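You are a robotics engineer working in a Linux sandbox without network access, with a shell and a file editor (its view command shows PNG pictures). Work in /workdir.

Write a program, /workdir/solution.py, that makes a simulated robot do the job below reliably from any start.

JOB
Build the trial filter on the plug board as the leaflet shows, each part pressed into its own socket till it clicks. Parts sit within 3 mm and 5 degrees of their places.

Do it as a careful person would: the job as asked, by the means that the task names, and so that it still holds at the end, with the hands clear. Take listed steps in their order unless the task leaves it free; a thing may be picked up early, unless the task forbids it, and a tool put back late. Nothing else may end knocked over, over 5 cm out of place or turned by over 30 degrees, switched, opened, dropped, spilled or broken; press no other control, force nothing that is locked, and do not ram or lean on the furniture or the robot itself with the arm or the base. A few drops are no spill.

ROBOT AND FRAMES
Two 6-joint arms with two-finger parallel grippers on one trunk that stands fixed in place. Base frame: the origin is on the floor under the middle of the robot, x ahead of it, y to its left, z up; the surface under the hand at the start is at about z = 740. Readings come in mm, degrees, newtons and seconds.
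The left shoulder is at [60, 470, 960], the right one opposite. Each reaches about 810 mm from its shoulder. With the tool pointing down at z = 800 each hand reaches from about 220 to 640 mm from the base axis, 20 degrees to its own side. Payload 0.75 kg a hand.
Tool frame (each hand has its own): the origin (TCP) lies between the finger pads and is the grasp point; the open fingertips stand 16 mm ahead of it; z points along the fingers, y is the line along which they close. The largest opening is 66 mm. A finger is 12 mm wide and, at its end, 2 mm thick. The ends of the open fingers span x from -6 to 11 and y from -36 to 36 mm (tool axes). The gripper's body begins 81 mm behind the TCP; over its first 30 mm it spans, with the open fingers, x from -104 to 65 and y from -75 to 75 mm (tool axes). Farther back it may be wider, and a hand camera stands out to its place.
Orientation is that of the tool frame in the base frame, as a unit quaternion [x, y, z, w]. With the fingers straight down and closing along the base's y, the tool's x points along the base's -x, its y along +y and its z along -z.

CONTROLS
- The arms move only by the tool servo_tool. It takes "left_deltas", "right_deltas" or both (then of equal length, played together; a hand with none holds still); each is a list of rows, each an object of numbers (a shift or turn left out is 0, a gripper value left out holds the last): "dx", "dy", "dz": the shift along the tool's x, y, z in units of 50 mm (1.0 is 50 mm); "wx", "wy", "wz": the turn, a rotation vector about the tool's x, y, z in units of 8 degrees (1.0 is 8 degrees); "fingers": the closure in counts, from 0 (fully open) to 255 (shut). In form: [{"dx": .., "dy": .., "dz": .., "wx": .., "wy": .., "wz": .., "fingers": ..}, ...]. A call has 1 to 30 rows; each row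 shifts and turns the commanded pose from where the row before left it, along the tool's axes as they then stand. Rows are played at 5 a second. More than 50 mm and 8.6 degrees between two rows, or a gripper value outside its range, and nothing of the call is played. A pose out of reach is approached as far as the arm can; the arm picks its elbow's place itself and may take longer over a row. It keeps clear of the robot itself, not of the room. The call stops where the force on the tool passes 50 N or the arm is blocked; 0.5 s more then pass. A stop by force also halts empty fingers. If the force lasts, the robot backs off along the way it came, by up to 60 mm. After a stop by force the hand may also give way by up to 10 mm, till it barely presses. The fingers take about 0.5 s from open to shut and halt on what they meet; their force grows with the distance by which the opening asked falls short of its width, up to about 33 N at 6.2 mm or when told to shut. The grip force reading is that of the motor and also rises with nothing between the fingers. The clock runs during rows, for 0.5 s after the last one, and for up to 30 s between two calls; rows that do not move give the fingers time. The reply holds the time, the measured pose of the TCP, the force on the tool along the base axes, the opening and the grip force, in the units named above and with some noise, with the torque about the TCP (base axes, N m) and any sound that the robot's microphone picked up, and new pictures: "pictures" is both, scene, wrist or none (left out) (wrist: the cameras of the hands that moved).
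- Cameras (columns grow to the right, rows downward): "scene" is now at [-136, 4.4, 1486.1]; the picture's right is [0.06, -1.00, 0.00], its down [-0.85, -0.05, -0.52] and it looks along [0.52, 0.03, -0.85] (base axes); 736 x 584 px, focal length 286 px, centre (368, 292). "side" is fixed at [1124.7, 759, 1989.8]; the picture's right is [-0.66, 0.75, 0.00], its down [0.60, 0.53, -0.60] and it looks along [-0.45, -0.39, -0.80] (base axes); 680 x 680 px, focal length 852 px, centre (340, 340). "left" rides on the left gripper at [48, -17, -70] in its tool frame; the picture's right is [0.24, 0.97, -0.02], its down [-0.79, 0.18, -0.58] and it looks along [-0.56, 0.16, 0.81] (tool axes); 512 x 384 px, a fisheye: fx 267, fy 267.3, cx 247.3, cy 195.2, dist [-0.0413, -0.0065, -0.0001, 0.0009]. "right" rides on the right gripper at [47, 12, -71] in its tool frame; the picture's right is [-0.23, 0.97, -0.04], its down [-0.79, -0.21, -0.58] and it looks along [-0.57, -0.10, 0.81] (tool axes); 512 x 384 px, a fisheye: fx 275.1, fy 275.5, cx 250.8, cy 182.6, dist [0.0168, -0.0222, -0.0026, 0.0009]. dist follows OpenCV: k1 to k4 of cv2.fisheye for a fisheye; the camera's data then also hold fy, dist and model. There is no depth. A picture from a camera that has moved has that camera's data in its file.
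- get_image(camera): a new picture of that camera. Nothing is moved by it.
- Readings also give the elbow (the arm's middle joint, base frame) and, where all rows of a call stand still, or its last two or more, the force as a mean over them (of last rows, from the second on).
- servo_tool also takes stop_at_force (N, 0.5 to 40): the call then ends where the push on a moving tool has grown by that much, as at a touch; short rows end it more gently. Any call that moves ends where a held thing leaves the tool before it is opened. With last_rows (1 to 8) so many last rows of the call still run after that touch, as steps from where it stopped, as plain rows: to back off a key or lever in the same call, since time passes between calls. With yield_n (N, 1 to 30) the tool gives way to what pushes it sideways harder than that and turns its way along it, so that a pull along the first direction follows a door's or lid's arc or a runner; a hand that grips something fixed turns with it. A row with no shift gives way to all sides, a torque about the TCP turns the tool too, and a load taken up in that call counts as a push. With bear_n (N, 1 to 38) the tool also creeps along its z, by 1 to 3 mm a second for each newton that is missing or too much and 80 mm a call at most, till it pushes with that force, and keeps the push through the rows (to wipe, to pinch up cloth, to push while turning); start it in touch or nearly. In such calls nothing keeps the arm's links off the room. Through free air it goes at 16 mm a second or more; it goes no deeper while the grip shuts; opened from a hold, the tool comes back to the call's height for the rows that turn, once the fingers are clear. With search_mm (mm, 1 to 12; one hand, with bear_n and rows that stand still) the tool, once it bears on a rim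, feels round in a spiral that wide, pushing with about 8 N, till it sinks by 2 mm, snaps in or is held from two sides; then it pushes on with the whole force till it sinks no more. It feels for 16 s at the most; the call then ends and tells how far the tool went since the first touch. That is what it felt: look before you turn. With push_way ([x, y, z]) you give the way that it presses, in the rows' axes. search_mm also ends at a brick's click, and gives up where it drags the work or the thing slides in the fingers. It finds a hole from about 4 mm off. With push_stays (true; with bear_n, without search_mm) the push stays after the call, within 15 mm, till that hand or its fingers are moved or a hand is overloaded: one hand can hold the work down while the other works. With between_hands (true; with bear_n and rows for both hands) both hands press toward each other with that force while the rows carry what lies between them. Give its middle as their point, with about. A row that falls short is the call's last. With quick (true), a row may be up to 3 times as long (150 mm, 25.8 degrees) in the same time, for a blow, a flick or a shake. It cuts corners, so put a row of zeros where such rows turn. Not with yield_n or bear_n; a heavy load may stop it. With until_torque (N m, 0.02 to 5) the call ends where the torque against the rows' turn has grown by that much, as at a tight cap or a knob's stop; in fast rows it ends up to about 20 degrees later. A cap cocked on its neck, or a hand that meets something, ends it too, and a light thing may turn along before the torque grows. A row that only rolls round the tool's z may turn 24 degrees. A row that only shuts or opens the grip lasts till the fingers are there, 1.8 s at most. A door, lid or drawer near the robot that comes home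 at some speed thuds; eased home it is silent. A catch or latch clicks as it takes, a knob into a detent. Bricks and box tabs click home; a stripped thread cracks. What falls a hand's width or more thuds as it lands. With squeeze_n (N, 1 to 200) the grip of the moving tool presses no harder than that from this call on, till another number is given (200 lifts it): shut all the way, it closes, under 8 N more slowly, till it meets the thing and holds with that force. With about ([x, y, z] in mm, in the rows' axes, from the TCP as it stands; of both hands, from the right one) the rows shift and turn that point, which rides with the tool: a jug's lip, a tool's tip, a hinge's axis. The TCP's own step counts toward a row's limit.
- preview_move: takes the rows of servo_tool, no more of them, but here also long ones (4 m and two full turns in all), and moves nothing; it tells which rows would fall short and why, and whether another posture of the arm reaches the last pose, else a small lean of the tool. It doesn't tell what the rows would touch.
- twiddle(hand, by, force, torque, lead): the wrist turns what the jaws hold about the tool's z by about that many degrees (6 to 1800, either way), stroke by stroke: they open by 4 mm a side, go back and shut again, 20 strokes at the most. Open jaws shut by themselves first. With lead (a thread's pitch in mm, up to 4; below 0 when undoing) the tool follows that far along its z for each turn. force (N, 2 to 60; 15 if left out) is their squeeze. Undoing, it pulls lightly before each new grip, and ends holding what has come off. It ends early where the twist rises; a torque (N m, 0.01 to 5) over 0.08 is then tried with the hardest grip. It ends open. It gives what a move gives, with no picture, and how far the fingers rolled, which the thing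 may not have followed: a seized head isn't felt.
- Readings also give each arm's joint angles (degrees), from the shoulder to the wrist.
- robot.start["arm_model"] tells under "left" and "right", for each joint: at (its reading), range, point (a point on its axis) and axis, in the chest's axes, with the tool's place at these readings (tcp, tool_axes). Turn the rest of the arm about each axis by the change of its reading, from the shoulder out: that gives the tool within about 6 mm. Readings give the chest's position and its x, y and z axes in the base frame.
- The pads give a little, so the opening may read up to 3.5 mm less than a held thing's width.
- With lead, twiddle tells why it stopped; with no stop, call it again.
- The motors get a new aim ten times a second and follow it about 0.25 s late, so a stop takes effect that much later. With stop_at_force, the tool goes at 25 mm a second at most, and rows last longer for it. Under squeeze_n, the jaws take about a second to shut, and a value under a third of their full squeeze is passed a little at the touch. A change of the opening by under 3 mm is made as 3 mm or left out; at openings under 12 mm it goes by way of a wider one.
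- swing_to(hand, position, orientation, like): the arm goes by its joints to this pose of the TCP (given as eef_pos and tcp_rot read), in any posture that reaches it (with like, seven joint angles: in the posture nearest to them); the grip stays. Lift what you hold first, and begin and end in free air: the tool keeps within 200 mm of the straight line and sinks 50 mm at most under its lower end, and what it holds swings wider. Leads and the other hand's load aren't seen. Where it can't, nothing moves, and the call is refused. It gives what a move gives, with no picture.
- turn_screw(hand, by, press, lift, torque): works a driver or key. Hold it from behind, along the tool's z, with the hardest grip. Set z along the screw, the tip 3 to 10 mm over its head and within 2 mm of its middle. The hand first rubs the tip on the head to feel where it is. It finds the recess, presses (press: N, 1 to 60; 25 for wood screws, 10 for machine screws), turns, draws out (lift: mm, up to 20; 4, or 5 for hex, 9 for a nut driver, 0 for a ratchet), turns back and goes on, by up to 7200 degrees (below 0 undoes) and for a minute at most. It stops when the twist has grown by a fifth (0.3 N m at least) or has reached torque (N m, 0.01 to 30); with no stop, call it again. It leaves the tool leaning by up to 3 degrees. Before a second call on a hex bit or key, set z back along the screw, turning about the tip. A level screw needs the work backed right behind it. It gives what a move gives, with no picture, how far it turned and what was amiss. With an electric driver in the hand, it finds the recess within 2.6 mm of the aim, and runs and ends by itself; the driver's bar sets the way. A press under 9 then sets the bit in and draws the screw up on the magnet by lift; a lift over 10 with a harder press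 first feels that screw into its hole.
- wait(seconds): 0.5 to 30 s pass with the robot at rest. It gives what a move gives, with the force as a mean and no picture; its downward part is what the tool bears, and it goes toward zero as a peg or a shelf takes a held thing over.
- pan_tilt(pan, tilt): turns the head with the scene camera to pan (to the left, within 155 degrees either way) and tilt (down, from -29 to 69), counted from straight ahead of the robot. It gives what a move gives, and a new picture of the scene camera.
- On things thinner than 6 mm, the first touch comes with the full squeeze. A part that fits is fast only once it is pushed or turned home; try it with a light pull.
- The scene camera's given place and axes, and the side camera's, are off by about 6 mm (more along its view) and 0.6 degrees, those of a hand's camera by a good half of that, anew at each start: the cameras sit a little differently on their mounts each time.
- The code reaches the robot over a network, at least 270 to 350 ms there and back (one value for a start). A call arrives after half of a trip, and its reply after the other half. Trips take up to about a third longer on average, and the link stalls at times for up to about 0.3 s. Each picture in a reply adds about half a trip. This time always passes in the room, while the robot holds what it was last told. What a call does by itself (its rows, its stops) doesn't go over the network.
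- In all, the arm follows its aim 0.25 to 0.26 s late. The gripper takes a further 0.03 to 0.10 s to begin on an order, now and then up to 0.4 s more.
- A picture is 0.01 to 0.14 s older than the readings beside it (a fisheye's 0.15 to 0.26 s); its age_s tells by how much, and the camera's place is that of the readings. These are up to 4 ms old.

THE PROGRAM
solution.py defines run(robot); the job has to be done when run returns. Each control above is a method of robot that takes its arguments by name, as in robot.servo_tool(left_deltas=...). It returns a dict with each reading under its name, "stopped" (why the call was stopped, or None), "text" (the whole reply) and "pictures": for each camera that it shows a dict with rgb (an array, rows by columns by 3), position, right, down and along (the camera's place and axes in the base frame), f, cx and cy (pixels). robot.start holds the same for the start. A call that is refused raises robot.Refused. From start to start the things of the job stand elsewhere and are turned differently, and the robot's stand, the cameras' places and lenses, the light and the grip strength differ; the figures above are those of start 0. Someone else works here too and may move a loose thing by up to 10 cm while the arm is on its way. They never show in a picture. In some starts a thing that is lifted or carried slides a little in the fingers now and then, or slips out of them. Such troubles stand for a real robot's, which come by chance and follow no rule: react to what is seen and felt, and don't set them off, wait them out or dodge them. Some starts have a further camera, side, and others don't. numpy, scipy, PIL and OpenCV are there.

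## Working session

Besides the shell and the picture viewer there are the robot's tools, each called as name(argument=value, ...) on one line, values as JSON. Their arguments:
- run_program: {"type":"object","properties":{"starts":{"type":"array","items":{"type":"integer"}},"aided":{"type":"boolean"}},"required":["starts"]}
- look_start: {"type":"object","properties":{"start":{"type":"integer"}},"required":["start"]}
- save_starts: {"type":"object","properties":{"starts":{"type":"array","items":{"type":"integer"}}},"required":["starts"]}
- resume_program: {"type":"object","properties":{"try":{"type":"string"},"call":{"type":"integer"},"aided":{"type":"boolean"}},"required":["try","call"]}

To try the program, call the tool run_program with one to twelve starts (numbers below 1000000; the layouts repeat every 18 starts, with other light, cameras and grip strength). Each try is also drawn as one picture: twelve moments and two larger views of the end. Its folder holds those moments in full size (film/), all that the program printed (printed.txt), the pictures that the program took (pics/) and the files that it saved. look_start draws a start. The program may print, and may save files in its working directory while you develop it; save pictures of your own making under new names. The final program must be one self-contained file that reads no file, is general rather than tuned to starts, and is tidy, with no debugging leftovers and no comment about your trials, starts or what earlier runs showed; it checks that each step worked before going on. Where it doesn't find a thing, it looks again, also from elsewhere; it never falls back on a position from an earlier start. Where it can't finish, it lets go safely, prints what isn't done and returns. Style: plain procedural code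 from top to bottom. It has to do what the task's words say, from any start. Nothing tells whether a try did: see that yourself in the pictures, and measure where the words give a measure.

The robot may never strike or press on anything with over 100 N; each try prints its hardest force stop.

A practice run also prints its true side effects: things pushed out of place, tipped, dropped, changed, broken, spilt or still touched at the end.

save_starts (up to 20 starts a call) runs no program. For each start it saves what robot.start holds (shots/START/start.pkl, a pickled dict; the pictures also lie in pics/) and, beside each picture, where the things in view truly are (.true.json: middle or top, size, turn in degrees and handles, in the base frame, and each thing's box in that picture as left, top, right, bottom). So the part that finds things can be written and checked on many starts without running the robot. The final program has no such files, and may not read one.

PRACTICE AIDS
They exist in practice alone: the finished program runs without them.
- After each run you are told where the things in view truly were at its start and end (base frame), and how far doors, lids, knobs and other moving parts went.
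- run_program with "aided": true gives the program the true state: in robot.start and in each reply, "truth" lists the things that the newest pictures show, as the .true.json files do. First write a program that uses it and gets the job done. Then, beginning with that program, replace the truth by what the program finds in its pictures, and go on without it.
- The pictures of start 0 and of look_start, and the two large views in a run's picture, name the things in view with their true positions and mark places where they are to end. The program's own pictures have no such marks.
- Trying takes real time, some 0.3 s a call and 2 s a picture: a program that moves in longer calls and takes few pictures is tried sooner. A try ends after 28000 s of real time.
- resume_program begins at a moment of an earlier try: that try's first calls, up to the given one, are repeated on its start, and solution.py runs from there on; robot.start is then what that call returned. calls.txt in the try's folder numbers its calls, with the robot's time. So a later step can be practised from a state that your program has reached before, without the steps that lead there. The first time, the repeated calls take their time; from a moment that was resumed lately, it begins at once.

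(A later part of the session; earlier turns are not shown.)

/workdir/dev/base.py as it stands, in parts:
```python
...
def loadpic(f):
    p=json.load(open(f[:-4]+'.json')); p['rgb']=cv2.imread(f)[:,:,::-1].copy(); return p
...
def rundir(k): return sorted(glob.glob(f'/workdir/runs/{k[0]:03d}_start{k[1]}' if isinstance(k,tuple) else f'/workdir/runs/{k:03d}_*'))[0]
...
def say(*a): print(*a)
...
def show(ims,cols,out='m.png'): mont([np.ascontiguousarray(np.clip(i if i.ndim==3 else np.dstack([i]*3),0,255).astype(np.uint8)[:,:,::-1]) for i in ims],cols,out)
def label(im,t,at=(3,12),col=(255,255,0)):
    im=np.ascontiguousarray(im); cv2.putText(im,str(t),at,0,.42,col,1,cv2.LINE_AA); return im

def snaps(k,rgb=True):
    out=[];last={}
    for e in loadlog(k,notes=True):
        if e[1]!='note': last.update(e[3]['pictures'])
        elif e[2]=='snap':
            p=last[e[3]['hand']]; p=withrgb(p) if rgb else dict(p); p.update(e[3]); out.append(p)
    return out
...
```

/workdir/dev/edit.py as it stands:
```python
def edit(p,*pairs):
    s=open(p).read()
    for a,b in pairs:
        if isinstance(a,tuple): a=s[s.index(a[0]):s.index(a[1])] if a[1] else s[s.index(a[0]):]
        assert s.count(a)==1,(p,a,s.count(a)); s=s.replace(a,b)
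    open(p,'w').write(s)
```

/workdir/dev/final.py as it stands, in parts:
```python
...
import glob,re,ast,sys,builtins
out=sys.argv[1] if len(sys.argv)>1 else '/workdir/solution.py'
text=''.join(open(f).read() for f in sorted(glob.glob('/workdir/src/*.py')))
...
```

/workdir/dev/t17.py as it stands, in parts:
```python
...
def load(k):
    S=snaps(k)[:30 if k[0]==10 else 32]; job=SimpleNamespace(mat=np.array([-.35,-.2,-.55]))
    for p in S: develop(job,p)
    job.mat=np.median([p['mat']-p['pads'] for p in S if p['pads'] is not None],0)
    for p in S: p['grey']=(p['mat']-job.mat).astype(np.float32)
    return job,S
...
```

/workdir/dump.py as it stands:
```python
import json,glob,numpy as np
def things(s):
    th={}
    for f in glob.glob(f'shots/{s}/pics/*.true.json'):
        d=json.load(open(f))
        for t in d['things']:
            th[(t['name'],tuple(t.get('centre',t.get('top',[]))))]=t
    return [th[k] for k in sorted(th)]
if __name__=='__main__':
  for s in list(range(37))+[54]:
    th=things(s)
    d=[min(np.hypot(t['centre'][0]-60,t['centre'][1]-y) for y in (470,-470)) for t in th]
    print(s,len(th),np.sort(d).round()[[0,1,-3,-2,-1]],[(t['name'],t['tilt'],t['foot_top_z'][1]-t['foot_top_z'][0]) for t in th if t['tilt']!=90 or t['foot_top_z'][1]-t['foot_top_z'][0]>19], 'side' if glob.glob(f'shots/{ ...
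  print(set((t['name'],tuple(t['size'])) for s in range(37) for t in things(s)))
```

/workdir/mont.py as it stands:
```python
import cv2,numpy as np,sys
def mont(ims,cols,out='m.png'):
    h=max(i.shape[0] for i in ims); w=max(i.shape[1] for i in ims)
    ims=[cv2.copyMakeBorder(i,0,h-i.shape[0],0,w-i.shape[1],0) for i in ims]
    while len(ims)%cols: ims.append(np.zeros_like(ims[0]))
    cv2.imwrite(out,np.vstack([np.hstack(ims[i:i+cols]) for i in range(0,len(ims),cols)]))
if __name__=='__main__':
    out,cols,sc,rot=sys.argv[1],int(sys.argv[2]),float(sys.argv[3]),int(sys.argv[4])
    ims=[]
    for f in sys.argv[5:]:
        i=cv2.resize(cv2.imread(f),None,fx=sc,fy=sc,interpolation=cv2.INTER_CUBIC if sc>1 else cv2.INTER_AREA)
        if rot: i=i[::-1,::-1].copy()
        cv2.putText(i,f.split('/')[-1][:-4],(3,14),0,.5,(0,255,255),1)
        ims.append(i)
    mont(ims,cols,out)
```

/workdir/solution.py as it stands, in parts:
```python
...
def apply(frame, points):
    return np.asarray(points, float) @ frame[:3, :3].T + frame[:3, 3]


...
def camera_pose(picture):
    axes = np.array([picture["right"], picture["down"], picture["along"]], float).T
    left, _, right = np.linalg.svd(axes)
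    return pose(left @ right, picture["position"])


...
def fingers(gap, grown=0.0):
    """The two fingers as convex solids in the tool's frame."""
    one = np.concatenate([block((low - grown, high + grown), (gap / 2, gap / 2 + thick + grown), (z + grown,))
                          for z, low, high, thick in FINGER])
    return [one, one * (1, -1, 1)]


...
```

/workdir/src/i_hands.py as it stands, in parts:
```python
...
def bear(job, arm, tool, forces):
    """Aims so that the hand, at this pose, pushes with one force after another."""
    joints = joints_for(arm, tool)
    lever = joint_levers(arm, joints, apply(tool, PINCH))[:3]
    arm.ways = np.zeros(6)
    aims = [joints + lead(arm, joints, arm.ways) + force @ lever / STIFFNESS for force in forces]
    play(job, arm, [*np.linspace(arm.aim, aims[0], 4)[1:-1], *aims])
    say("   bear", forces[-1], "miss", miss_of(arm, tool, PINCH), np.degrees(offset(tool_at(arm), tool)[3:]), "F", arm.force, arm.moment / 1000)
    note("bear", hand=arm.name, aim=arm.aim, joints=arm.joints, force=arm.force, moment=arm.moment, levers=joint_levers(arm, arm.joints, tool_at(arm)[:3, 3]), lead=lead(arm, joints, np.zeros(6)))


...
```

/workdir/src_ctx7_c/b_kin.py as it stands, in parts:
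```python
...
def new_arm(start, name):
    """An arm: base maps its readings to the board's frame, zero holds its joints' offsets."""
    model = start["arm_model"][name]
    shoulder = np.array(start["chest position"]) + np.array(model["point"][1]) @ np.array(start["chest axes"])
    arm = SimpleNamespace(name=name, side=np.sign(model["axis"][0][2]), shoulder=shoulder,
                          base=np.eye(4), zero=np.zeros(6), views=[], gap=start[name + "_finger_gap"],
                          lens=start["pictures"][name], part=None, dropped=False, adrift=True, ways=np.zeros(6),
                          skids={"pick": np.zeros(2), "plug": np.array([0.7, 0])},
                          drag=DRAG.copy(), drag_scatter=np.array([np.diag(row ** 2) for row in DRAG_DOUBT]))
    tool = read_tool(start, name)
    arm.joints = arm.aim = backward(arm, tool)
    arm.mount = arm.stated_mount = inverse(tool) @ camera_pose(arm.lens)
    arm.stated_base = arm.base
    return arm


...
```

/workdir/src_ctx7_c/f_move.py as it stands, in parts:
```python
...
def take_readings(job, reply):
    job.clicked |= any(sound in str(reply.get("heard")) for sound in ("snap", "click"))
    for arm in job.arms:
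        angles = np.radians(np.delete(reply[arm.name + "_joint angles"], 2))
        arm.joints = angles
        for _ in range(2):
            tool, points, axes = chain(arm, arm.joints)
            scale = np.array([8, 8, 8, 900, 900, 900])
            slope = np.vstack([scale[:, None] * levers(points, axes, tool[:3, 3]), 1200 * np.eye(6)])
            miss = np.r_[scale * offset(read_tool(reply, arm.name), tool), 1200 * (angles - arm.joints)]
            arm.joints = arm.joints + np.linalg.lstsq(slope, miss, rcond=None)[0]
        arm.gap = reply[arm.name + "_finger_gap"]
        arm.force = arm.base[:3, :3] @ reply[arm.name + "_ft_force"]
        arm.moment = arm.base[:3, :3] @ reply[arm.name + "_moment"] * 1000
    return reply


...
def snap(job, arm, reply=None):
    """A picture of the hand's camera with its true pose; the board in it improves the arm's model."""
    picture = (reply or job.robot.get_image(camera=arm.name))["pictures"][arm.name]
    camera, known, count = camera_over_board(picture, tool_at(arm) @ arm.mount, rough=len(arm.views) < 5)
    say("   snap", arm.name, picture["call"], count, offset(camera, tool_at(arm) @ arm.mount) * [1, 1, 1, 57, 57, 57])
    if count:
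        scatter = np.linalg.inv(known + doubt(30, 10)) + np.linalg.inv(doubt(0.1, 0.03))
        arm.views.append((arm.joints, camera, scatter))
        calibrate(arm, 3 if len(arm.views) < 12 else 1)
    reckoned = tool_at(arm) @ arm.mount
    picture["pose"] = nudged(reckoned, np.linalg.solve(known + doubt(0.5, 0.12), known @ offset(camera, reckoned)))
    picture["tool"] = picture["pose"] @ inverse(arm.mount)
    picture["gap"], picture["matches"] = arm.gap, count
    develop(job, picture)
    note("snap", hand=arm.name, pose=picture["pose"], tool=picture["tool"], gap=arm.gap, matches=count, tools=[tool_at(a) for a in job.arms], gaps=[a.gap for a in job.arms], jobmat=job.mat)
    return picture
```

```bash
cd /workdir && python3 - <<'E'
import sys,re; sys.path.insert(0,'dev')
from edit import edit
edit('src/f_move.py',
('''        arm.moment = arm.base[:3, :3] @ reply[arm.name + "_moment"] * 1000
''',''),
('''picture["gap"], picture["matches"] = arm.gap, count''','''picture["gap"] = arm.gap'''))
s=open('src/i_hands.py').read(); s=s.replace(', arm.moment / 1000)',')'); s=re.sub(r'    note\("bear".*\n','',s); open('src/i_hands.py','w').write(s)
edit('src/b_kin.py',
('''lens=start["pictures"][name], part=None,''','''part=None, hold=None,'''),
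('camera_pose(arm.lens)','camera_pose(start["pictures"][name])'),
('''    """An arm: base maps its readings to the board's frame, zero holds its joints' offsets."""
''','''    """The state of an arm.

    base maps its readings to the board's frame, zero holds its joints' offsets and mount its camera's pose on the
    tool. aim is what the joints were last told, unless the arm is adrift, and ways how they last turned. hold is
    the pose of the part in its fingers.
    """
'''))
E
python3 dev/final.py && python3 - <<'E'
import ast,re
t=open('/workdir/solution.py').read(); T=ast.parse(t)
st={n.attr for n in ast.walk(T) if isinstance(n,ast.Attribute) and isinstance(n.ctx,ast.Store)}|{k.arg for n in ast.walk(T) if isinstance(n,ast.Call) and getattr(n.func,'id','')=='SimpleNamespace' for k in n.keywords}
ld={n.attr for n in ast.walk(T) if isinstance(n,ast.Attribute) and isinstance(n.ctx,ast.Load)}
print('dead attrs',st-ld)
print(re.findall(r'(?i)\b(?:say|note|open|pickle|truth|debug|todo)\(',t))
for l in t.splitlines():
    if '#' in l and '-----' not in l: print(l[l.index('#'):])
E
sed -n '/^# -* the job/,$p' solution.py | tail -62
```

```text
unused globals {'_'}
UNDEFINED in withdraw {'refusal'}
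UNDEFINED in run {'refusal'}
2020 lines; long: []
dead attrs {None}
[]
# N mm per radian
# By how many degrees each joint trails its aim: per N m of weight, by friction, and by friction per N m.
# Board frame: x to the reader's right, y away from the reader, z up from the printed face.
# in the base frame; only for the first look, the hands' cameras then measure it
# The leaflet's step, the part, and the socket's x, y and turn.
# The printed wires, from end to end.
# A finger's sections in the tool's frame: z, the span in x, and the thickness.
# Part frame: the origin between the pins on the plug's underside, x through the pins, z up.
# For each kind, the height of its plug and the component on top of it.
# The tones of each plug and its component, against the grey of the board's pads.
# Till they are measured: the tone of the board's grey, and that of the bench's green mat against it.
# Costs grow steeply near limits and obstacles; a touch counts as 1. Nothing costlier than this is tried.
# The point between the pads that holds a part, in the tool's frame.
# The fingers come from above, so the room under the pins isn't free either.
# A plug's heights over the board at which its pins have found the holes, and at which they are well in.
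# newtons of a push that are lost in the joints
            in_the_way = [part for part in neighbours(job, [seat], 50) if part.frame[2, 3] > -8]
            if not clear_away(job, [part for part in in_the_way if part is not move.part], seat):
                make_move(job, move, plan_move, seat)
            if move.part.seated:
                job.filled[index] = move.part
                return
            continue
        near = neighbours(job, [seat] + [part.frame for part in wanted], 110) if wanted and surveys else []
        if not clear_away(job, [part for part in near if part.kind != kind], seat):
            if surveys == 2:
                break
            surveys += 1
            survey(job)


def fill_sockets(job, sockets):
    """Fills these sockets, checks them by sight, and tries once more any that are empty. Tells whether all are full."""
    for _ in range(2):
        for index in sockets:
            if index not in job.filled:
                fill_socket(job, index)
        check_sockets(job)
        if all(index in job.filled for index in sockets):
            return True
    return False


def build_filter(job):
    """Fills the sockets of each of the leaflet's steps, and begins a step only when the one before is complete."""
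    order = socket_order(job)
    for step in sorted({socket[0] for socket in SOCKETS}):
        if not fill_sockets(job, [index for index in order if SOCKETS[index][0] <= step]):
            break


def withdraw(job):
    """Lays down what a hand may still hold and takes both hands clear of the bench."""
    for arm in job.arms:
        try:
            put_away(job, arm)
            travel(job, arm, PARKED)
        except job.robot.Refused as refusal:
            print(f"The {arm.name} hand couldn't be taken clear:", refusal)


def run(robot):
    parts = [SimpleNamespace(kind=kind, frame=None, seated=False, astray=False, inspected=False, detours=0,
                             failures=[]) for _, kind, *_ in SOCKETS]
    job = SimpleNamespace(robot=robot, arms=[new_arm(robot.start, name) for name in HANDS], parts=parts, filled={},
                          racks=[], leaflet=pose(place=(0, 100, TABLE)), pictures=[], clicked=False, mat=USUAL_MAT)
    try:
        if get_bearings(job):
            survey(job)
            build_filter(job)
        else:
            print("The plug board wasn't found.")
    except robot.Refused as refusal:
        print("The robot refused a move:", refusal)
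    withdraw(job)
    for index, (step, kind, x, y, _) in enumerate(SOCKETS):
        if index not in job.filled:
            print(f"Not done: the {kind} of step {step} isn't in its socket at ({x}, {y}) mm on the board.")
```

```bash
cd /workdir && cp solution.py final_v1.py && cp -r src src_ctx7_d
```

```text
(no output)
```

run_program(starts=[1000,1001,1002,1003,1004,1005,1006,1007,1008,1009])

```text
start 1000: the program ran to its end; ended at 1465 s after 592 calls; force stops 0; side effects: none; picture: runs/024_start1000/film.png
truly, at the start (base frame, mm): fuse plug middle [278.0, -224.0, 750.0], turned -155.0 degrees; large choke middle [254.0, -295.0, 750.0], turned 139.0 degrees; small choke middle [317.0, 121.0, 750.0], turned 152.0 degrees; line link middle [303.0, 228.0, 750.0], turned 91.0 degrees; neutral link middle [453.0, -224.0, 760.0], turned 18.0 degrees; large choke middle [385.0, 506.0, 750.0], turned -5.0 degrees; small choke middle [307.0, 357.0, 750.0], turned 157.0 degrees; neutral link middle [570.0, -217.0, 750.0], turned 0.0 degrees; earth link middle [682.0, 368.0, 750.0], turned -103.0 degrees; ferrite plug middle [289.0, 52.0, 750.0], turned -85.0 degrees; earth link middle [537.0, 511.0, 750.0], turned -58.0 degrees; earth link middle [601.0, 246.0, 750.0], turned -21.0 degrees; varistor plug middle [422.0, -374.0, 750.0], turned -85.0 degrees; resistor plug middle [293.0, 519.0, 750.0], turned 99.0 degrees; film capacitor middle [274.0, -97.0, 750.0], turned 165.0 degrees; film capacitor middle [624.0, 288.0, 750.0], turned -90.0 degrees
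truly, at the end (base frame, mm): fuse plug middle [545.0, 218.0, 773.0], turned 88.0 degrees; large choke middle [409.0, 102.0, 785.0], turned 88.0 degrees; small choke middle [406.0, -18.0, 784.0], turned 88.0 degrees; line link middle [535.0, -142.0, 775.0], turned 88.0 degrees; neutral link middle [403.0, -139.0, 774.0], turned -92.0 degrees; large choke middle [541.0, 98.0, 785.0], turned 88.0 degrees; small choke middle [538.0, -22.0, 781.0], turned 88.0 degrees; neutral link middle [413.0, 221.0, 775.0], turned -92.0 degrees; earth link middle [357.0, -137.0, 774.0], turned 88.0 degrees; ferrite plug middle [363.0, 103.0, 776.0], turned 88.0 degrees; earth link middle [367.0, 223.0, 774.0], turned 88.0 degrees; earth link middle [360.0, -17.0, 775.0], turned 88.0 degrees; varistor plug middle [478.0, 183.0, 781.0], turned -2.0 degrees; resistor plug middle [476.0, 136.0, 773.0], turned -2.0 degrees; film capacitor middle [471.0, -56.0, 779.0], turned -2.0 degrees; film capacitor middle [474.0, 64.0, 779.0], turned -2.0 degrees

start 1001: the program ran to its end; ended at 1582 s after 625 calls; force stops 0; side effects: none; picture: runs/024_start1001/film.png
truly, at the start (base frame, mm): fuse plug middle [726.0, -377.0, 757.0], turned 135.0 degrees; large choke middle [572.0, -483.0, 757.0], turned 18.0 degrees; small choke middle [236.0, 303.0, 757.0], turned -179.0 degrees; line link middle [287.0, 92.0, 757.0], turned -159.0 degrees; neutral link middle [382.0, -474.0, 757.0], turned -49.0 degrees; large choke middle [614.0, 177.0, 757.0], turned -112.0 degrees; small choke middle [705.0, 286.0, 757.0], turned 59.0 degrees; neutral link middle [636.0, -463.0, 757.0], turned -41.0 degrees; earth link middle [624.0, 326.0, 757.0], turned -120.0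 degrees; ferrite plug middle [299.0, -166.0, 757.0], turned 141.0 degrees; earth link middle [261.0, 164.0, 757.0], turned -79.0 degrees; earth link middle [463.0, 252.0, 757.0], turned -62.0 degrees; varistor plug middle [719.0, -282.0, 757.0], turned 12.0 degrees; resistor plug middle [289.0, 16.0, 757.0], turned -44.0 degrees; film capacitor middle [593.0, -266.0, 757.0], turned -84.0 degrees; film capacitor middle [368.0, 432.0, 757.0], turned 28.0 degrees
truly, at the end (base frame, mm): fuse plug middle [520.0, 174.0, 779.0], turned 97.0 degrees; large choke middle [404.0, 38.0, 792.0], turned 97.0 degrees; small choke middle [418.0, -81.0, 787.0], turned 97.0 degrees; line link middle [564.0, -184.0, 781.0], turned 97.0 degrees; neutral link middle [389.0, 158.0, 781.0], turned 97.0 degrees; large choke middle [535.0, 55.0, 791.0], turned 97.0 degrees; small choke middle [549.0, -65.0, 787.0], turned 97.0 degrees; neutral link middle [432.0, -200.0, 781.0], turned 97.0 degrees; earth link middle [387.0, -205.0, 781.0], turned 97.0 degrees; ferrite plug middle [358.0, 34.0, 783.0], turned 97.0 degrees; earth link middle [372.0, -86.0, 782.0], turned 97.0 degrees; earth link middle [343.0, 153.0, 782.0], turned 97.0 degrees; varistor plug middle [458.0, 130.0, 787.0], turned 7.0 degrees; resistor plug middle [464.0, 83.0, 779.0], turned 7.0 degrees; film capacitor middle [473.0, 11.0, 785.0], turned 7.0 degrees; film capacitor middle [488.0, -108.0, 786.0], turned -173.0 degrees

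start 1002: the program ran to its end; ended at 1628 s after 652 calls; force stops 0; side effects: none; picture: runs/024_start1002/film.png
truly, at the start (base frame, mm): fuse plug middle [293.0, -455.0, 755.0], turned 81.0 degrees; large choke middle [411.0, -407.0, 755.0], turned -58.0 degrees; small choke middle [582.0, 155.0, 755.0], turned -44.0 degrees; line link middle [456.0, 506.0, 755.0], turned 21.0 degrees; neutral link middle [394.0, -461.0, 755.0], turned 75.0 degrees; large choke middle [692.0, 383.0, 755.0], turned 121.0 degrees; small choke middle [293.0, 484.0, 755.0], turned -81.0 degrees; neutral link middle [606.0, -272.0, 755.0], turned -130.0 degrees; earth link middle [374.0, 538.0, 755.0], turned 93.0 degrees; ferrite plug middle [297.0, -212.0, 755.0], turned -28.0 degrees; earth link middle [292.0, 278.0, 755.0], turned 30.0 degrees; earth link middle [373.0, 474.0, 755.0], turned -28.0 degrees; varistor plug middle [323.0, -397.0, 755.0], turned -82.0 degrees; resistor plug middle [523.0, 272.0, 755.0], turned -107.0 degrees; film capacitor middle [578.0, -403.0, 755.0], turned 136.0 degrees; film capacitor middle [526.0, 495.0, 755.0], turned 54.0 degrees
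truly, at the end (base frame, mm): fuse plug middle [515.0, 207.0, 778.0], turned 89.0 degrees; large choke middle [512.0, 87.0, 790.0], turned 89.0 degrees; small choke middle [378.0, -30.0, 785.0], turned 89.0 degrees; line link middle [507.0, -153.0, 779.0], turned 89.0 degrees; neutral link middle [383.0, 209.0, 779.0], turned 89.0 degrees; large choke middle [380.0, 89.0, 790.0], turned 89.0 degrees; small choke middle [510.0, -34.0, 785.0], turned 89.0 degrees; neutral link middle [375.0, -151.0, 779.0], turned 89.0 degrees; earth link middle [337.0, 210.0, 779.0], turned 89.0 degrees; ferrite plug middle [334.0, 90.0, 780.0], turned 89.0 degrees; earth link middle [332.0, -30.0, 780.0], turned 89.0 degrees; earth link middle [329.0, -150.0, 779.0], turned -91.0 degrees; varistor plug middle [448.0, 172.0, 785.0], turned -1.0 degrees; resistor plug middle [447.0, 124.0, 778.0], turned -1.0 degrees; film capacitor middle [445.0, 52.0, 784.0], turned -1.0 degrees; film capacitor middle [443.0, -68.0, 784.0], turned -1.0 degrees

start 1003: the program ran to its end; ended at 1634 s after 650 calls; force stops 0; side effects: none; picture: runs/024_start1003/film.png
truly, at the start (base frame, mm): fuse plug middle [608.0, -248.0, 752.0], turned 152.0 degrees; large choke middle [704.0, -435.0, 752.0], turned 63.0 degrees; small choke middle [721.0, 374.0, 752.0], turned -122.0 degrees; line link middle [599.0, 424.0, 752.0], turned 53.0 degrees; neutral link middle [391.0, -277.0, 752.0], turned -175.0 degrees; large choke middle [697.0, 227.0, 752.0], turned 90.0 degrees; small choke middle [334.0, 388.0, 752.0], turned 71.0 degrees; neutral link middle [293.0, -208.0, 752.0], turned 167.0 degrees; earth link middle [482.0, 415.0, 752.0], turned -2.0 degrees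; ferrite plug middle [304.0, -283.0, 752.0], turned 60.0 degrees; earth link middle [255.0, 94.0, 752.0], turned 70.0 degrees; earth link middle [516.0, 241.0, 752.0], turned 73.0 degrees; varistor plug middle [478.0, -276.0, 752.0], turned -102.0 degrees; resistor plug middle [611.0, 222.0, 752.0], turned -95.0 degrees; film capacitor middle [296.0, -493.0, 752.0], turned 73.0 degrees; film capacitor middle [441.0, 242.0, 752.0], turned 102.0 degrees
truly, at the end (base frame, mm): fuse plug middle [529.0, 157.0, 775.0], turned 91.0 degrees; large choke middle [531.0, 37.0, 787.0], turned 91.0 degrees; small choke middle [533.0, -84.0, 783.0], turned 91.0 degrees; line link middle [535.0, -204.0, 777.0], turned 91.0 degrees; neutral link middle [403.0, -206.0, 776.0], turned 91.0 degrees; large choke middle [399.0, 35.0, 787.0], turned 91.0 degrees; small choke middle [401.0, -86.0, 782.0], turned 91.0 degrees; neutral link middle [397.0, 155.0, 777.0], turned 91.0 degrees; earth link middle [357.0, -206.0, 776.0], turned -89.0 degrees; ferrite plug middle [353.0, 34.0, 777.0], turned 91.0 degrees; earth link middle [351.0, 154.0, 776.0], turned 91.0 degrees; earth link middle [355.0, -86.0, 776.0], turned 91.0 degrees; varistor plug middle [463.0, 120.0, 782.0], turned 1.0 degrees; resistor plug middle [464.0, 72.0, 775.0], turned 1.0 degrees; film capacitor middle [467.0, -120.0, 781.0], turned -179.0 degrees; film capacitor middle [466.0, 0.0, 781.0], turned 1.0 degrees

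start 1004: the program ran to its end; ended at 1546 s after 604 calls; force stops 0; side effects: none; picture: runs/024_start1004/film.png
truly, at the start (base frame, mm): fuse plug middle [545.0, -316.0, 740.0], turned -131.0 degrees; large choke middle [285.0, -329.0, 740.0], turned -18.0 degrees; small choke middle [291.0, 16.0, 740.0], turned -150.0 degrees; line link middle [677.0, 202.0, 740.0], turned -130.0 degrees; neutral link middle [377.0, -322.0, 740.0], turned 12.0 degrees; large choke middle [602.0, 394.0, 740.0], turned 15.0 degrees; small choke middle [309.0, 424.0, 740.0], turned 13.0 degrees; neutral link middle [387.0, -515.0, 740.0], turned -61.0 degrees; earth link middle [280.0, 326.0, 740.0], turned 10.0 degrees; ferrite plug middle [460.0, -524.0, 740.0], turned -82.0 degrees; earth link middle [699.0, 350.0, 740.0], turned -4.0 degrees; earth link middle [507.0, 434.0, 740.0], turned -124.0 degrees; varistor plug middle [720.0, -376.0, 740.0], turned -153.0 degrees; resistor plug middle [654.0, 276.0, 740.0], turned -41.0 degrees; film capacitor middle [330.0, -431.0, 740.0], turned 172.0 degrees; film capacitor middle [422.0, 437.0, 740.0], turned 59.0 degrees
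truly, at the end (base frame, mm): fuse plug middle [541.0, 119.0, 763.0], turned 93.0 degrees; large choke middle [416.0, -9.0, 775.0], turned 93.0 degrees; small choke middle [555.0, -121.0, 771.0], turned 93.0 degrees; line link middle [561.0, -241.0, 765.0], turned 93.0 degrees; neutral link middle [409.0, 112.0, 764.0], turned 93.0 degrees; large choke middle [548.0, -2.0, 775.0], turned 93.0 degrees; small choke middle [423.0, -129.0, 770.0], turned 93.0 degrees; neutral link middle [429.0, -249.0, 764.0], turned 93.0 degrees; earth link middle [377.0, -131.0, 765.0], turned 93.0 degrees; ferrite plug middle [370.0, -11.0, 765.0], turned 93.0 degrees; earth link middle [364.0, 109.0, 764.0], turned 93.0 degrees; earth link middle [383.0, -251.0, 765.0], turned 93.0 degrees; varistor plug middle [477.0, 79.0, 770.0], turned 3.0 degrees; resistor plug middle [480.0, 31.0, 763.0], turned 3.0 degrees; film capacitor middle [484.0, -41.0, 769.0], turned 3.0 degrees; film capacitor middle [490.0, -161.0, 769.0], turned -177.0 degrees

start 1005: the program ran to its end; ended at 1651 s after 653 calls; force stops 0; side effects: none; picture: runs/024_start1005/film.png
truly, at the start (base frame, mm): fuse plug middle [293.0, -169.0, 751.0], turned 125.0 degrees; large choke middle [722.0, -200.0, 751.0], turned 111.0 degrees; small choke middle [446.0, 320.0, 753.0], turned -64.0 degrees; line link middle [610.0, 520.0, 751.0], turned 41.0 degrees; neutral link middle [627.0, -164.0, 751.0], turned -29.0 degrees; large choke middle [300.0, 463.0, 751.0], turned 2.0 degrees; small choke middle [307.0, 140.0, 751.0], turned -21.0 degrees; neutral link middle [376.0, -382.0, 751.0], turned 138.0 degrees; earth link middle [491.0, 497.0, 751.0], turned -83.0 degrees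; ferrite plug middle [302.0, -343.0, 751.0], turned -180.0 degrees; earth link middle [399.0, 562.0, 751.0], turned -132.0 degrees; earth link middle [608.0, 255.0, 751.0], turned -22.0 degrees; varistor plug middle [382.0, -185.0, 751.0], turned 168.0 degrees; resistor plug middle [614.0, 40.0, 751.0], turned 61.0 degrees; film capacitor middle [678.0, -322.0, 751.0], turned 119.0 degrees; film capacitor middle [712.0, 412.0, 751.0], turned -173.0 degrees
truly, at the end (base frame, mm): fuse plug middle [553.0, 249.0, 773.0], turned 90.0 degrees; large choke middle [421.0, 129.0, 786.0], turned 90.0 degrees; small choke middle [421.0, 9.0, 781.0], turned 90.0 degrees; line link middle [553.0, -112.0, 775.0], turned 90.0 degrees; neutral link middle [421.0, -112.0, 775.0], turned 90.0 degrees; large choke middle [553.0, 129.0, 786.0], turned 90.0 degrees; small choke middle [553.0, 9.0, 781.0], turned 90.0 degrees; neutral link middle [421.0, 249.0, 775.0], turned -90.0 degrees; earth link middle [375.0, -112.0, 775.0], turned 90.0 degrees; ferrite plug middle [375.0, 129.0, 776.0], turned 90.0 degrees; earth link middle [375.0, 249.0, 775.0], turned -90.0 degrees; earth link middle [375.0, 9.0, 775.0], turned 90.0 degrees; varistor plug middle [487.0, 212.0, 781.0], turned 0.0 degrees; resistor plug middle [487.0, 164.0, 773.0], turned 0.0 degrees; film capacitor middle [486.0, -28.0, 780.0], turned 180.0 degrees; film capacitor middle [487.0, 93.0, 780.0], turned 0.0 degrees

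start 1006: the program ran to its end; ended at 1550 s after 615 calls; force stops 0; side effects: none; picture: runs/024_start1006/film.png
truly, at the start (base frame, mm): fuse plug middle [451.0, -404.0, 751.0], turned -120.0 degrees; large choke middle [358.0, -371.0, 751.0], turned 79.0 degrees; small choke middle [241.0, 342.0, 751.0], turned 58.0 degrees; line link middle [626.0, 570.0, 751.0], turned -91.0 degrees; neutral link middle [657.0, -184.0, 751.0], turned 54.0 degrees; large choke middle [501.0, 556.0, 751.0], turned -135.0 degrees; small choke middle [377.0, 606.0, 751.0], turned -121.0 degrees; neutral link middle [520.0, -410.0, 751.0], turned 33.0 degrees; earth link middle [252.0, 428.0, 751.0], turned -45.0 degrees; ferrite plug middle [259.0, -130.0, 751.0], turned -17.0 degrees; earth link middle [245.0, 520.0, 751.0], turned -156.0 degrees; earth link middle [244.0, 474.0, 751.0], turned 125.0 degrees; varistor plug middle [556.0, -312.0, 751.0], turned 156.0 degrees; resistor plug middle [617.0, 381.0, 751.0], turned -161.0 degrees; film capacitor middle [239.0, -21.0, 751.0], turned -31.0 degrees; film capacitor middle [619.0, 454.0, 751.0], turned 91.0 degrees
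truly, at the end (base frame, mm): fuse plug middle [495.0, 280.0, 774.0], turned 90.0 degrees; large choke middle [362.0, 161.0, 785.0], turned 90.0 degrees; small choke middle [361.0, 41.0, 781.0], turned 90.0 degrees; line link middle [492.0, -80.0, 775.0], turned 90.0 degrees; neutral link middle [360.0, -79.0, 775.0], turned 90.0 degrees; large choke middle [494.0, 160.0, 785.0], turned 90.0 degrees; small choke middle [493.0, 40.0, 781.0], turned 90.0 degrees; neutral link middle [363.0, 281.0, 775.0], turned -90.0 degrees; earth link middle [314.0, -79.0, 775.0], turned -90.0 degrees; ferrite plug middle [316.0, 161.0, 776.0], turned -90.0 degrees; earth link middle [315.0, 41.0, 775.0], turned -90.0 degrees; earth link middle [317.0, 281.0, 775.0], turned -90.0 degrees; varistor plug middle [428.0, 244.0, 782.0], turned 0.0 degrees; resistor plug middle [428.0, 196.0, 773.0], turned 0.0 degrees; film capacitor middle [428.0, 124.0, 779.0], turned 0.0 degrees; film capacitor middle [427.0, 4.0, 779.0], turned 0.0 degrees

start 1007: the program ran to its end; ended at 1542 s after 624 calls; force stops 0; side effects: none; picture: runs/024_start1007/film.png
truly, at the start (base frame, mm): fuse plug middle [452.0, -101.0, 752.0], turned -161.0 degrees; large choke middle [622.0, -307.0, 750.0], turned 91.0 degrees; small choke middle [409.0, 605.0, 750.0], turned 109.0 degrees; line link middle [366.0, 404.0, 750.0], turned 8.0 degrees; neutral link middle [601.0, -97.0, 750.0], turned 88.0 degrees; large choke middle [449.0, 400.0, 752.0], turned -98.0 degrees; small choke middle [751.0, 559.0, 750.0], turned -9.0 degrees; neutral link middle [312.0, -240.0, 750.0], turned -174.0 degrees; earth link middle [692.0, 411.0, 750.0], turned 152.0 degrees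; ferrite plug middle [319.0, 159.0, 750.0], turned -84.0 degrees; earth link middle [289.0, 444.0, 750.0], turned 47.0 degrees; earth link middle [519.0, 413.0, 750.0], turned -96.0 degrees; varistor plug middle [425.0, -315.0, 750.0], turned -177.0 degrees; resistor plug middle [623.0, 162.0, 750.0], turned -108.0 degrees; film capacitor middle [662.0, -227.0, 750.0], turned -74.0 degrees; film capacitor middle [664.0, 626.0, 750.0], turned -141.0 degrees
truly, at the end (base frame, mm): fuse plug middle [555.0, 334.0, 773.0], turned 91.0 degrees; large choke middle [556.0, 214.0, 785.0], turned 91.0 degrees; small choke middle [558.0, 94.0, 780.0], turned 91.0 degrees; line link middle [559.0, -27.0, 774.0], turned 91.0 degrees; neutral link middle [427.0, -28.0, 774.0], turned 91.0 degrees; large choke middle [424.0, 212.0, 785.0], turned 91.0 degrees; small choke middle [426.0, 92.0, 780.0], turned 91.0 degrees; neutral link middle [423.0, 332.0, 774.0], turned -89.0 degrees; earth link middle [380.0, 91.0, 774.0], turned 91.0 degrees; ferrite plug middle [378.0, 212.0, 775.0], turned 91.0 degrees; earth link middle [377.0, 331.0, 774.0], turned -89.0 degrees; earth link middle [381.0, -28.0, 774.0], turned 91.0 degrees; varistor plug middle [489.0, 297.0, 780.0], turned 1.0 degrees; resistor plug middle [490.0, 249.0, 773.0], turned 1.0 degrees; film capacitor middle [490.0, 177.0, 779.0], turned -179.0 degrees; film capacitor middle [492.0, 57.0, 779.0], turned 1.0 degrees

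start 1008: the program ran to its end; ended at 1736 s after 705 calls; force stops 0; side effects: none; picture: runs/024_start1008/film.png
truly, at the start (base frame, mm): fuse plug middle [323.0, -105.0, 749.0], turned -90.0 degrees; large choke middle [481.0, -290.0, 749.0], turned -82.0 degrees; small choke middle [335.0, 402.0, 749.0], turned 122.0 degrees; line link middle [243.0, 550.0, 749.0], turned 3.0 degrees; neutral link middle [638.0, -251.0, 749.0], turned -30.0 degrees; large choke middle [635.0, 494.0, 749.0], turned 34.0 degrees; small choke middle [468.0, 473.0, 774.0], turned -179.0 degrees; neutral link middle [257.0, -1.0, 749.0], turned -14.0 degrees; earth link middle [693.0, 383.0, 749.0], turned 128.0 degrees; ferrite plug middle [557.0, -108.0, 749.0], turned 38.0 degrees; earth link middle [275.0, 193.0, 749.0], turned 151.0 degrees; earth link middle [416.0, 619.0, 749.0], turned -162.0 degrees; varistor plug middle [573.0, 91.0, 749.0], turned 155.0 degrees; resistor plug middle [311.0, 626.0, 749.0], turned 89.0 degrees; film capacitor middle [501.0, -101.0, 749.0], turned -108.0 degrees; film capacitor middle [483.0, 404.0, 749.0], turned -11.0 degrees
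truly, at the end (base frame, mm): fuse plug middle [515.0, 328.0, 771.0], turned 90.0 degrees; large choke middle [515.0, 208.0, 783.0], turned 90.0 degrees; small choke middle [383.0, 89.0, 779.0], turned 90.0 degrees; line link middle [515.0, -32.0, 774.0], turned 90.0 degrees; neutral link middle [383.0, 328.0, 773.0], turned -90.0 degrees; large choke middle [383.0, 208.0, 785.0], turned -90.0 degrees; small choke middle [515.0, 88.0, 779.0], turned -90.0 degrees; neutral link middle [383.0, -31.0, 773.0], turned 90.0 degrees; earth link middle [337.0, -32.0, 773.0], turned 90.0 degrees; ferrite plug middle [337.0, 209.0, 774.0], turned 90.0 degrees; earth link middle [337.0, 89.0, 773.0], turned 90.0 degrees; earth link middle [337.0, 328.0, 773.0], turned -90.0 degrees; varistor plug middle [449.0, 292.0, 779.0], turned 0.0 degrees; resistor plug middle [449.0, 244.0, 771.0], turned 0.0 degrees; film capacitor middle [449.0, 172.0, 778.0], turned 0.0 degrees; film capacitor middle [448.0, 52.0, 778.0], turned 0.0 degrees

start 1009: the program ran to its end; ended at 1578 s after 648 calls; force stops 0; side effects: none; picture: runs/024_start1009/film.png
truly, at the start (base frame, mm): fuse plug middle [522.0, -448.0, 756.0], turned 65.0 degrees; large choke middle [693.0, -242.0, 756.0], turned -5.0 degrees; small choke middle [679.0, 361.0, 756.0], turned 72.0 degrees; line link middle [604.0, 51.0, 756.0], turned 78.0 degrees; neutral link middle [333.0, -251.0, 756.0], turned -164.0 degrees; large choke middle [560.0, 248.0, 756.0], turned -10.0 degrees; small choke middle [527.0, 440.0, 756.0], turned -132.0 degrees; neutral link middle [372.0, -306.0, 775.0], turned -174.0 degrees; earth link middle [591.0, 330.0, 756.0], turned 123.0 degrees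; ferrite plug middle [612.0, -146.0, 756.0], turned -71.0 degrees; earth link middle [353.0, 504.0, 756.0], turned -119.0 degrees; earth link middle [298.0, 260.0, 756.0], turned 84.0 degrees; varistor plug middle [604.0, -62.0, 756.0], turned -84.0 degrees; resistor plug middle [420.0, 481.0, 756.0], turned 5.0 degrees; film capacitor middle [287.0, -311.0, 756.0], turned 11.0 degrees; film capacitor middle [232.0, 285.0, 756.0], turned 167.0 degrees
truly, at the end (base frame, mm): fuse plug middle [490.0, 198.0, 778.0], turned 96.0 degrees; large choke middle [372.0, 66.0, 791.0], turned 96.0 degrees; small choke middle [515.0, -41.0, 786.0], turned 96.0 degrees; line link middle [528.0, -160.0, 780.0], turned 96.0 degrees; neutral link middle [359.0, 185.0, 780.0], turned -84.0 degrees; large choke middle [503.0, 79.0, 791.0], turned 96.0 degrees; small choke middle [384.0, -54.0, 786.0], turned 96.0 degrees; neutral link middle [396.0, -174.0, 780.0], turned 96.0 degrees; earth link middle [351.0, -179.0, 780.0], turned -84.0 degrees; ferrite plug middle [326.0, 60.0, 781.0], turned 96.0 degrees; earth link middle [313.0, 180.0, 780.0], turned -84.0 degrees; earth link middle [338.0, -59.0, 780.0], turned 96.0 degrees; varistor plug middle [428.0, 155.0, 786.0], turned 6.0 degrees; resistor plug middle [433.0, 108.0, 778.0], turned 6.0 degrees; film capacitor middle [453.0, -83.0, 784.0], turned -174.0 degrees; film capacitor middle [441.0, 36.0, 784.0], turned 6.0 degrees
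```

```bash
cd /workdir; ls runs/024_start1000; head -5 runs/024_start1000/calls.txt | cut -c1-200; cat runs/024_*/printed.txt | head -3; ls runs/024_start1000/pics | sed -n '45,75p' | tr '\n' ' '; echo; for a in 022_start82 023_start103; do n=$(grep "===== 9 " runs/$a/say.txt | sed 's/\[\([0-9]*\).*/\1/'); awk '/===== 9 /{f=1} f&&/hover/{g=1} g{print} g&&/SEATED/{exit}' runs/$a/say.txt | sed -E 's/ +/ /g' | cut -c1-130; done
```

```text
calls.txt
film
film.png
pics
printed.txt
solution.py
1 0.9 s swing_to
2 4.6 s servo_tool
3 5.6 s swing_to
4 8.3 s servo_tool
5 9.7 s pan_tilt
035_right.json 035_right.png 036_right.json 036_right.png 038_right.json 038_right.png 039_right.json 039_right.png 041_right.json 041_right.png 042_right.json 042_right.png 044_right.json 044_right.png 045_right.json 045_right.png 047_right.json 047_right.png 050_left.json 050_left.png 051_left.json 051_left.png 053_left.json 053_left.png 054_left.json 054_left.png 056_left.json 056_left.png 057_left.json 057_left.png 058_left.json 
[600 1388s] hover [ 1.3 0.2 20.8] [ 3.7 1.9 -1.7] [ 1.7 -0.6]
[601 1390s] down [ 0. -0.2 11.1] [-1.3 0.3 5. ]
[602 1393s] bear [ -0. -0. -15.] miss [ 0.1 0.2 -2. ] [-0.3 0.3 -0. ] F [1.7 4.2 9.1] [ 0.2 -0.1 -0.1]
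[602 1393s] rock 6 [0.1 0.1 6.1]
[603 1396s] bear [ -0. -0. -20.9] miss [0.4 0.2 1.3] [-0.1 0.3 0.2] F [-0.6 2.5 19.3] [ 0.2 0.1 -0.2]
[603 1396s] rock 15 [0.4 0.1 4.4]
[604 1399s] !! {'heard': 'snap'}
[604 1399s] bear [ -0. -0. -24.6] miss [-0. 0.2 0. ] [-0.3 0.1 0.3] F [-0. 6.3 18.6] [ 0.2 -0.1 -0.2]
[604 1399s] rock 23 [-0.1 0. 1.5]
[605 1400s] bear [0. 0. 0.] miss [ 0.1 -0.2 0.1] [-0.2 0.2 0.3] F [-2.1 4.5 -5.6] [ 0.1 -0.3 -0.3]
[605 1400s] clicked 1.60
[607 1403s] SEATED
[503 1313s] hover [-0.3 -0.8 20.1] [ 3.5 -0.4 0.8] [ 1. -0.1]
[504 1315s] down [-0.1 -0.5 7.2] [ 5.3 -0.5 2.7]
[505 1318s] !! {'heard': 'snap'}
[505 1318s] bear [ -0. -0. -15.] miss [ 0.2 -0.2 -2.7] [-0.7 0.4 0. ] F [-4.7 3.8 7.4] [0.3 0.1 0. ]
[505 1318s] rock 6 [ 0.1 -0.3 1.5]
[506 1320s] bear [0. 0. 0.] miss [0.1 0.1 0.3] [-0.6 0.3 0. ] F [ 1.5 1.8 -5. ] [0.1 0.1 0.1]
[506 1320s] clicked 1.82
[508 1324s] SEATED
```

```bash
cd /workdir && python3 - <<'E'
import glob,re,numpy as np
H=[]
for f in sorted(glob.glob('runs/02[023]_*/say.txt')):
    for l in open(f):
        if '=====' in l: cur=l.split('=====')[1].strip()
        if '] rock' in l: fo=int(l.split('rock')[1].split()[0])
        if '] clicked' in l: H.append((float(l.split()[-1]),f[5:-8],cur,fo))
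h=np.array([x[0] for x in H]); print(len(h),np.percentile(h,[0,5,25,50,75,90,95,99,100]))
print([x for x in sorted(H,reverse=True)[:14]])
print({fo:(int(np.sum([x[3]==fo for x in H])),round(np.median([x[0] for x in H if x[3]==fo]),1)) for fo in (6,15,23,29,35)})
E
cat > dev/x6.py <<'E'
from base import *
d=rundir((24,1000)); fs=sorted(glob.glob(d+'/pics/*.png'))
print(len(fs)); print(json.load(open(fs[50][:-4]+'.json')).keys())
ims=[label(cv2.resize(loadpic(f)['rgb'],None,fx=.33,fy=.33,interpolation=cv2.INTER_AREA),os.path.basename(f)[:-4]) for f in fs[48:66]]
show(ims,9)
E
cd dev; python3 x6.py
```

```text
546 [-5.    -0.44   0.04   0.28   0.53   0.89   1.08   1.661  3.9  ]
[(3.9, '023_start97', '2 small choke', 15), (1.82, '023_start103', '9 ferrite', 6), (1.72, '020_start15', '3 line link', 6), (1.69, '022_start89', '18 1 nF capacitor', 6), (1.68, '022_start78', '16 4.7 nF capacitor', 15), (1.67, '023_start91', '4 neutral link', 6), (1.65, '020_start22', '1 large choke', 15), (1.62, '020_start21', '15 film capacitor', 6), (1.6, '022_start82', '9 ferrite', 23), (1.54, '023_start90', '16 4.7 nF capacitor', 23), (1.5, '020_start22', '2 small choke', 15), (1.45, '020_start22', '13 resistor', 15), (1.44, '023_start90', '14 film capacitor', 23), (1.41, '020_start16', '19 1 nF capacitor', 6)]
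{6: (41, np.float64(0.6)), 15: (231, np.float64(0.3)), 23: (161, np.float64(0.2)), 29: (99, np.float64(0.2)), 35: (14, np.float64(0.1))}
102
dict_keys(['position', 'right', 'down', 'along', 'f', 'cx', 'cy', 'fy', 'dist', 'model', 'age_s'])
```

View /workdir/m.png

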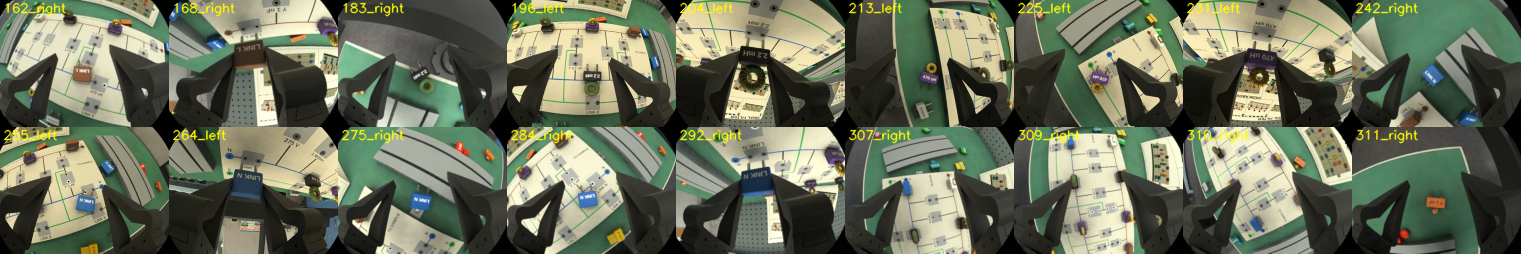

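```bash
cd /workdir && awk '/===== 2 /{f=1} f&&/held/{g=1} g{print} g&&/SEATED/{exit}' runs/023_start97/say.txt | grep -v settle | sed -E 's/ +/ /g' | cut -c1-130; python3 - <<'E'
import sys; sys.path.insert(0,'/workdir/dev')
from base import *
S=snaps((23,97),rgb=False); print([(i,p['call'],os.path.basename(p['file'])[:3]) for i,p in enumerate(S) if i in (0,1,2,30,50,51)])
L=[l.split() for l in open('runs/024_start1000/calls.txt')]
print(' '.join(f"{L[i][0]}:{float(L[i][1])-float(L[i-1][1]):.1f}" for i in range(170,215)))
E
```

```text
[90 283s] held 0.94 [-0.7 -0. -0.3 0. 1.1 -0. ]
[92 287s] hover [-0. -0.2 18. ] [-6.3 -3.2 1.7] [ 0.9 -0.1]
[93 289s] down [ 0.8 -0.4 11.6] [-8.3 -6.9 5.6]
[94 292s] bear [ -0. -0. -15.] miss [-0.4 -0. -2.1] [-0.3 -0.3 0.1] F [ 5.8 2.4 10.9] [0.2 0.1 0.1]
[94 292s] rock 6 [-0.1 -0.3 6.5]
[95 295s] !! {'heard': 'snap'}
[95 295s] bear [ -0. -0. -19.1] miss [-0.1 -0.3 0.1] [-0.2 -0.2 0.1] F [-2.6 -3.2 21.2] [ 0.3 -0. -0.1]
[95 295s] rock 15 [ 0.2 -0.5 3.6]
[96 296s] bear [0. 0. 0.] miss [ 0. -0.2 0.3] [-0.3 -0.2 0.1] F [-5.4 -2. -2.6] [ 0. -0. -0.2]
[96 296s] clicked 3.90
[98 300s] SEATED
[(0, 6, '007'), (1, 7, '008'), (2, 8, '010'), (30, 38, '055'), (50, 186, '226'), (51, 196, '237')]
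171:1.4 172:1.3 173:1.8 174:5.2 175:3.7 176:1.2 177:1.9 178:1.2 179:1.2 180:1.9 181:5.3 182:1.6 183:2.6 184:1.8 185:5.0 186:3.4 187:1.2 188:1.8 189:1.8 190:1.8 191:6.0 192:1.8 193:1.3 194:1.2 195:1.9 196:3.0 197:1.6 198:1.2 199:1.9 200:5.1 201:4.1 202:3.8 203:1.2 204:1.2 205:1.9 206:1.7 207:1.9 208:4.5 209:1.6 210:2.1 211:1.9 212:3.9 213:4.9 214:3.1 215:1.3
```

```bash
cd /workdir && cat > dev/e30.py <<'E'
import numpy as np
from scipy.spatial.transform import Rotation
def run(robot):
    def tell(tag,r):
        T=robot.get_image(camera='left')['truth']; T=T['things'] if isinstance(T,dict) else T
        t=[(x.get('centre'),x.get('tilt'),x.get('foot_top_z')) for x in T if x['name']=='small choke' and abs(x['centre'][0]-406)<15]
        print(tag,r['left_eef_pos'],r['left_ft_force'],r['left_finger_gap'],r.get('heard'),t[:1])
    r=robot.start; tell('start',r)
    r=robot.wait(seconds=3); tell('wait',r)
    for k in range(7):
        d=Rotation.from_quat(r['left_tcp_rot']).inv().apply([0,0,-5])/50/3
        r=robot.servo_tool(left_deltas=[dict(dx=d[0],dy=d[1],dz=d[2])]*3+[{}]); tell('push',r)
        if r['left_ft_force'][2]>30 or r['stopped']: break
    r=robot.servo_tool(left_deltas=[dict(fingers=80)]); tell('open',r)
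    raise SystemError('experiment ends')
E
cp dev/e30.py solution.py
```

```text
(no output)
```

resume_program(try="024_start1000", call=196, aided=true)

```text
start 1000: the program crashed; ended at 549 s after 15 calls; force stops 0; side effects: filter small is still touched; picture: runs/025_start1000/film.png
truly, at the start (base frame, mm): fuse plug middle [278.0, -224.0, 750.0], turned -155.0 degrees; large choke middle [254.0, -295.0, 750.0], turned 139.0 degrees; small choke middle [317.0, 121.0, 750.0], turned 152.0 degrees; line link middle [303.0, 228.0, 750.0], turned 91.0 degrees; neutral link middle [453.0, -224.0, 760.0], turned 18.0 degrees; large choke middle [385.0, 506.0, 750.0], turned -5.0 degrees; small choke middle [307.0, 357.0, 750.0], turned 157.0 degrees; neutral link middle [570.0, -217.0, 750.0], turned 0.0 degrees; earth link middle [682.0, 368.0, 750.0], turned -103.0 degrees; ferrite plug middle [289.0, 52.0, 750.0], turned -85.0 degrees; earth link middle [537.0, 511.0, 750.0], turned -58.0 degrees; earth link middle [601.0, 246.0, 750.0], turned -21.0 degrees; varistor plug middle [422.0, -374.0, 750.0], turned -85.0 degrees; resistor plug middle [293.0, 519.0, 750.0], turned 99.0 degrees; film capacitor middle [274.0, -97.0, 750.0], turned 165.0 degrees; film capacitor middle [624.0, 288.0, 750.0], turned -90.0 degrees
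truly, at the end (base frame, mm): fuse plug middle [545.0, 218.0, 773.0], turned 88.0 degrees; large choke middle [409.0, 102.0, 785.0], turned 88.0 degrees; small choke middle [406.0, -19.0, 781.0], turned 88.0 degrees; line link middle [535.0, -142.0, 775.0], turned 88.0 degrees; neutral link middle [453.0, -224.0, 760.0], turned 18.0 degrees; large choke middle [541.0, 98.0, 785.0], turned 88.0 degrees; small choke middle [538.0, -22.0, 781.0], turned 88.0 degrees; neutral link middle [570.0, -217.0, 750.0], turned 0.0 degrees; earth link middle [682.0, 368.0, 750.0], turned -103.0 degrees; ferrite plug middle [289.0, 52.0, 750.0], turned -85.0 degrees; earth link middle [537.0, 511.0, 750.0], turned -58.0 degrees; earth link middle [601.0, 246.0, 750.0], turned -21.0 degrees; varistor plug middle [422.0, -374.0, 750.0], turned -85.0 degrees; resistor plug middle [293.0, 519.0, 750.0], turned 99.0 degrees; film capacitor middle [274.0, -97.0, 750.0], turned 165.0 degrees; film capacitor middle [624.0, 288.0, 750.0], turned -90.0 degrees
start [403.0, -15.3, 786.1] [6.0, -8.0, 7.2] 32.7 snap [([406.0, -18.0, 781.0], 1, [754.0, 809.0])]
wait [402.9, -15.3, 786.0] [8.0, -10.4, 4.0] 32.7 None [([406.0, -18.0, 781.0], 1, [754.0, 809.0])]
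push [403.1, -15.3, 785.3] [5.3, -4.2, 9.5] 32.7 None [([406.0, -18.0, 781.0], 1, [753.0, 808.0])]
push [403.2, -15.4, 785.2] [0.5, 0.2, 15.6] 32.7 None [([406.0, -18.0, 781.0], 1, [753.0, 808.0])]
push [403.3, -15.6, 785.1] [-2.6, 3.4, 20.5] 32.7 None [([406.0, -18.0, 781.0], 1, [753.0, 808.0])]
push [403.3, -15.8, 785.0] [-6.3, 10.5, 25.5] 32.7 None [([406.0, -18.0, 781.0], 1, [753.0, 808.0])]
push [403.4, -15.9, 784.8] [-9.6, 13.3, 30.4] 32.7 None [([406.0, -19.0, 781.0], 1, [753.0, 808.0])]
open [402.8, -21.6, 784.9] [-5.2, 6.5, 26.1] 45.2 None [([406.0, -19.0, 781.0], 0, [753.0, 808.0])]
Traceback (most recent call last):
  File "solution.py", line 15, in run
    raise SystemError('experiment ends')
SystemError: experiment ends
```

```bash
cd /workdir && cat > dev/e31.py <<'E'
def run(robot):
    r=robot.start
    T=robot.get_image(camera='scene')['truth']; T=T['things'] if isinstance(T,dict) else T
    t=[(x.get('centre'),x.get('tilt'),x.get('foot_top_z')) for x in T if x['name']=='small choke' and abs(x['centre'][0]-406)<15]
    print(r['left_eef_pos'],r['left_ft_force'],r['left_finger_gap'],r.get('heard'),t[:1])
    import os,sys; sys.stdout.flush(); os._exit(1)
E
cp dev/e31.py solution.py
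```

```text
(no output)
```

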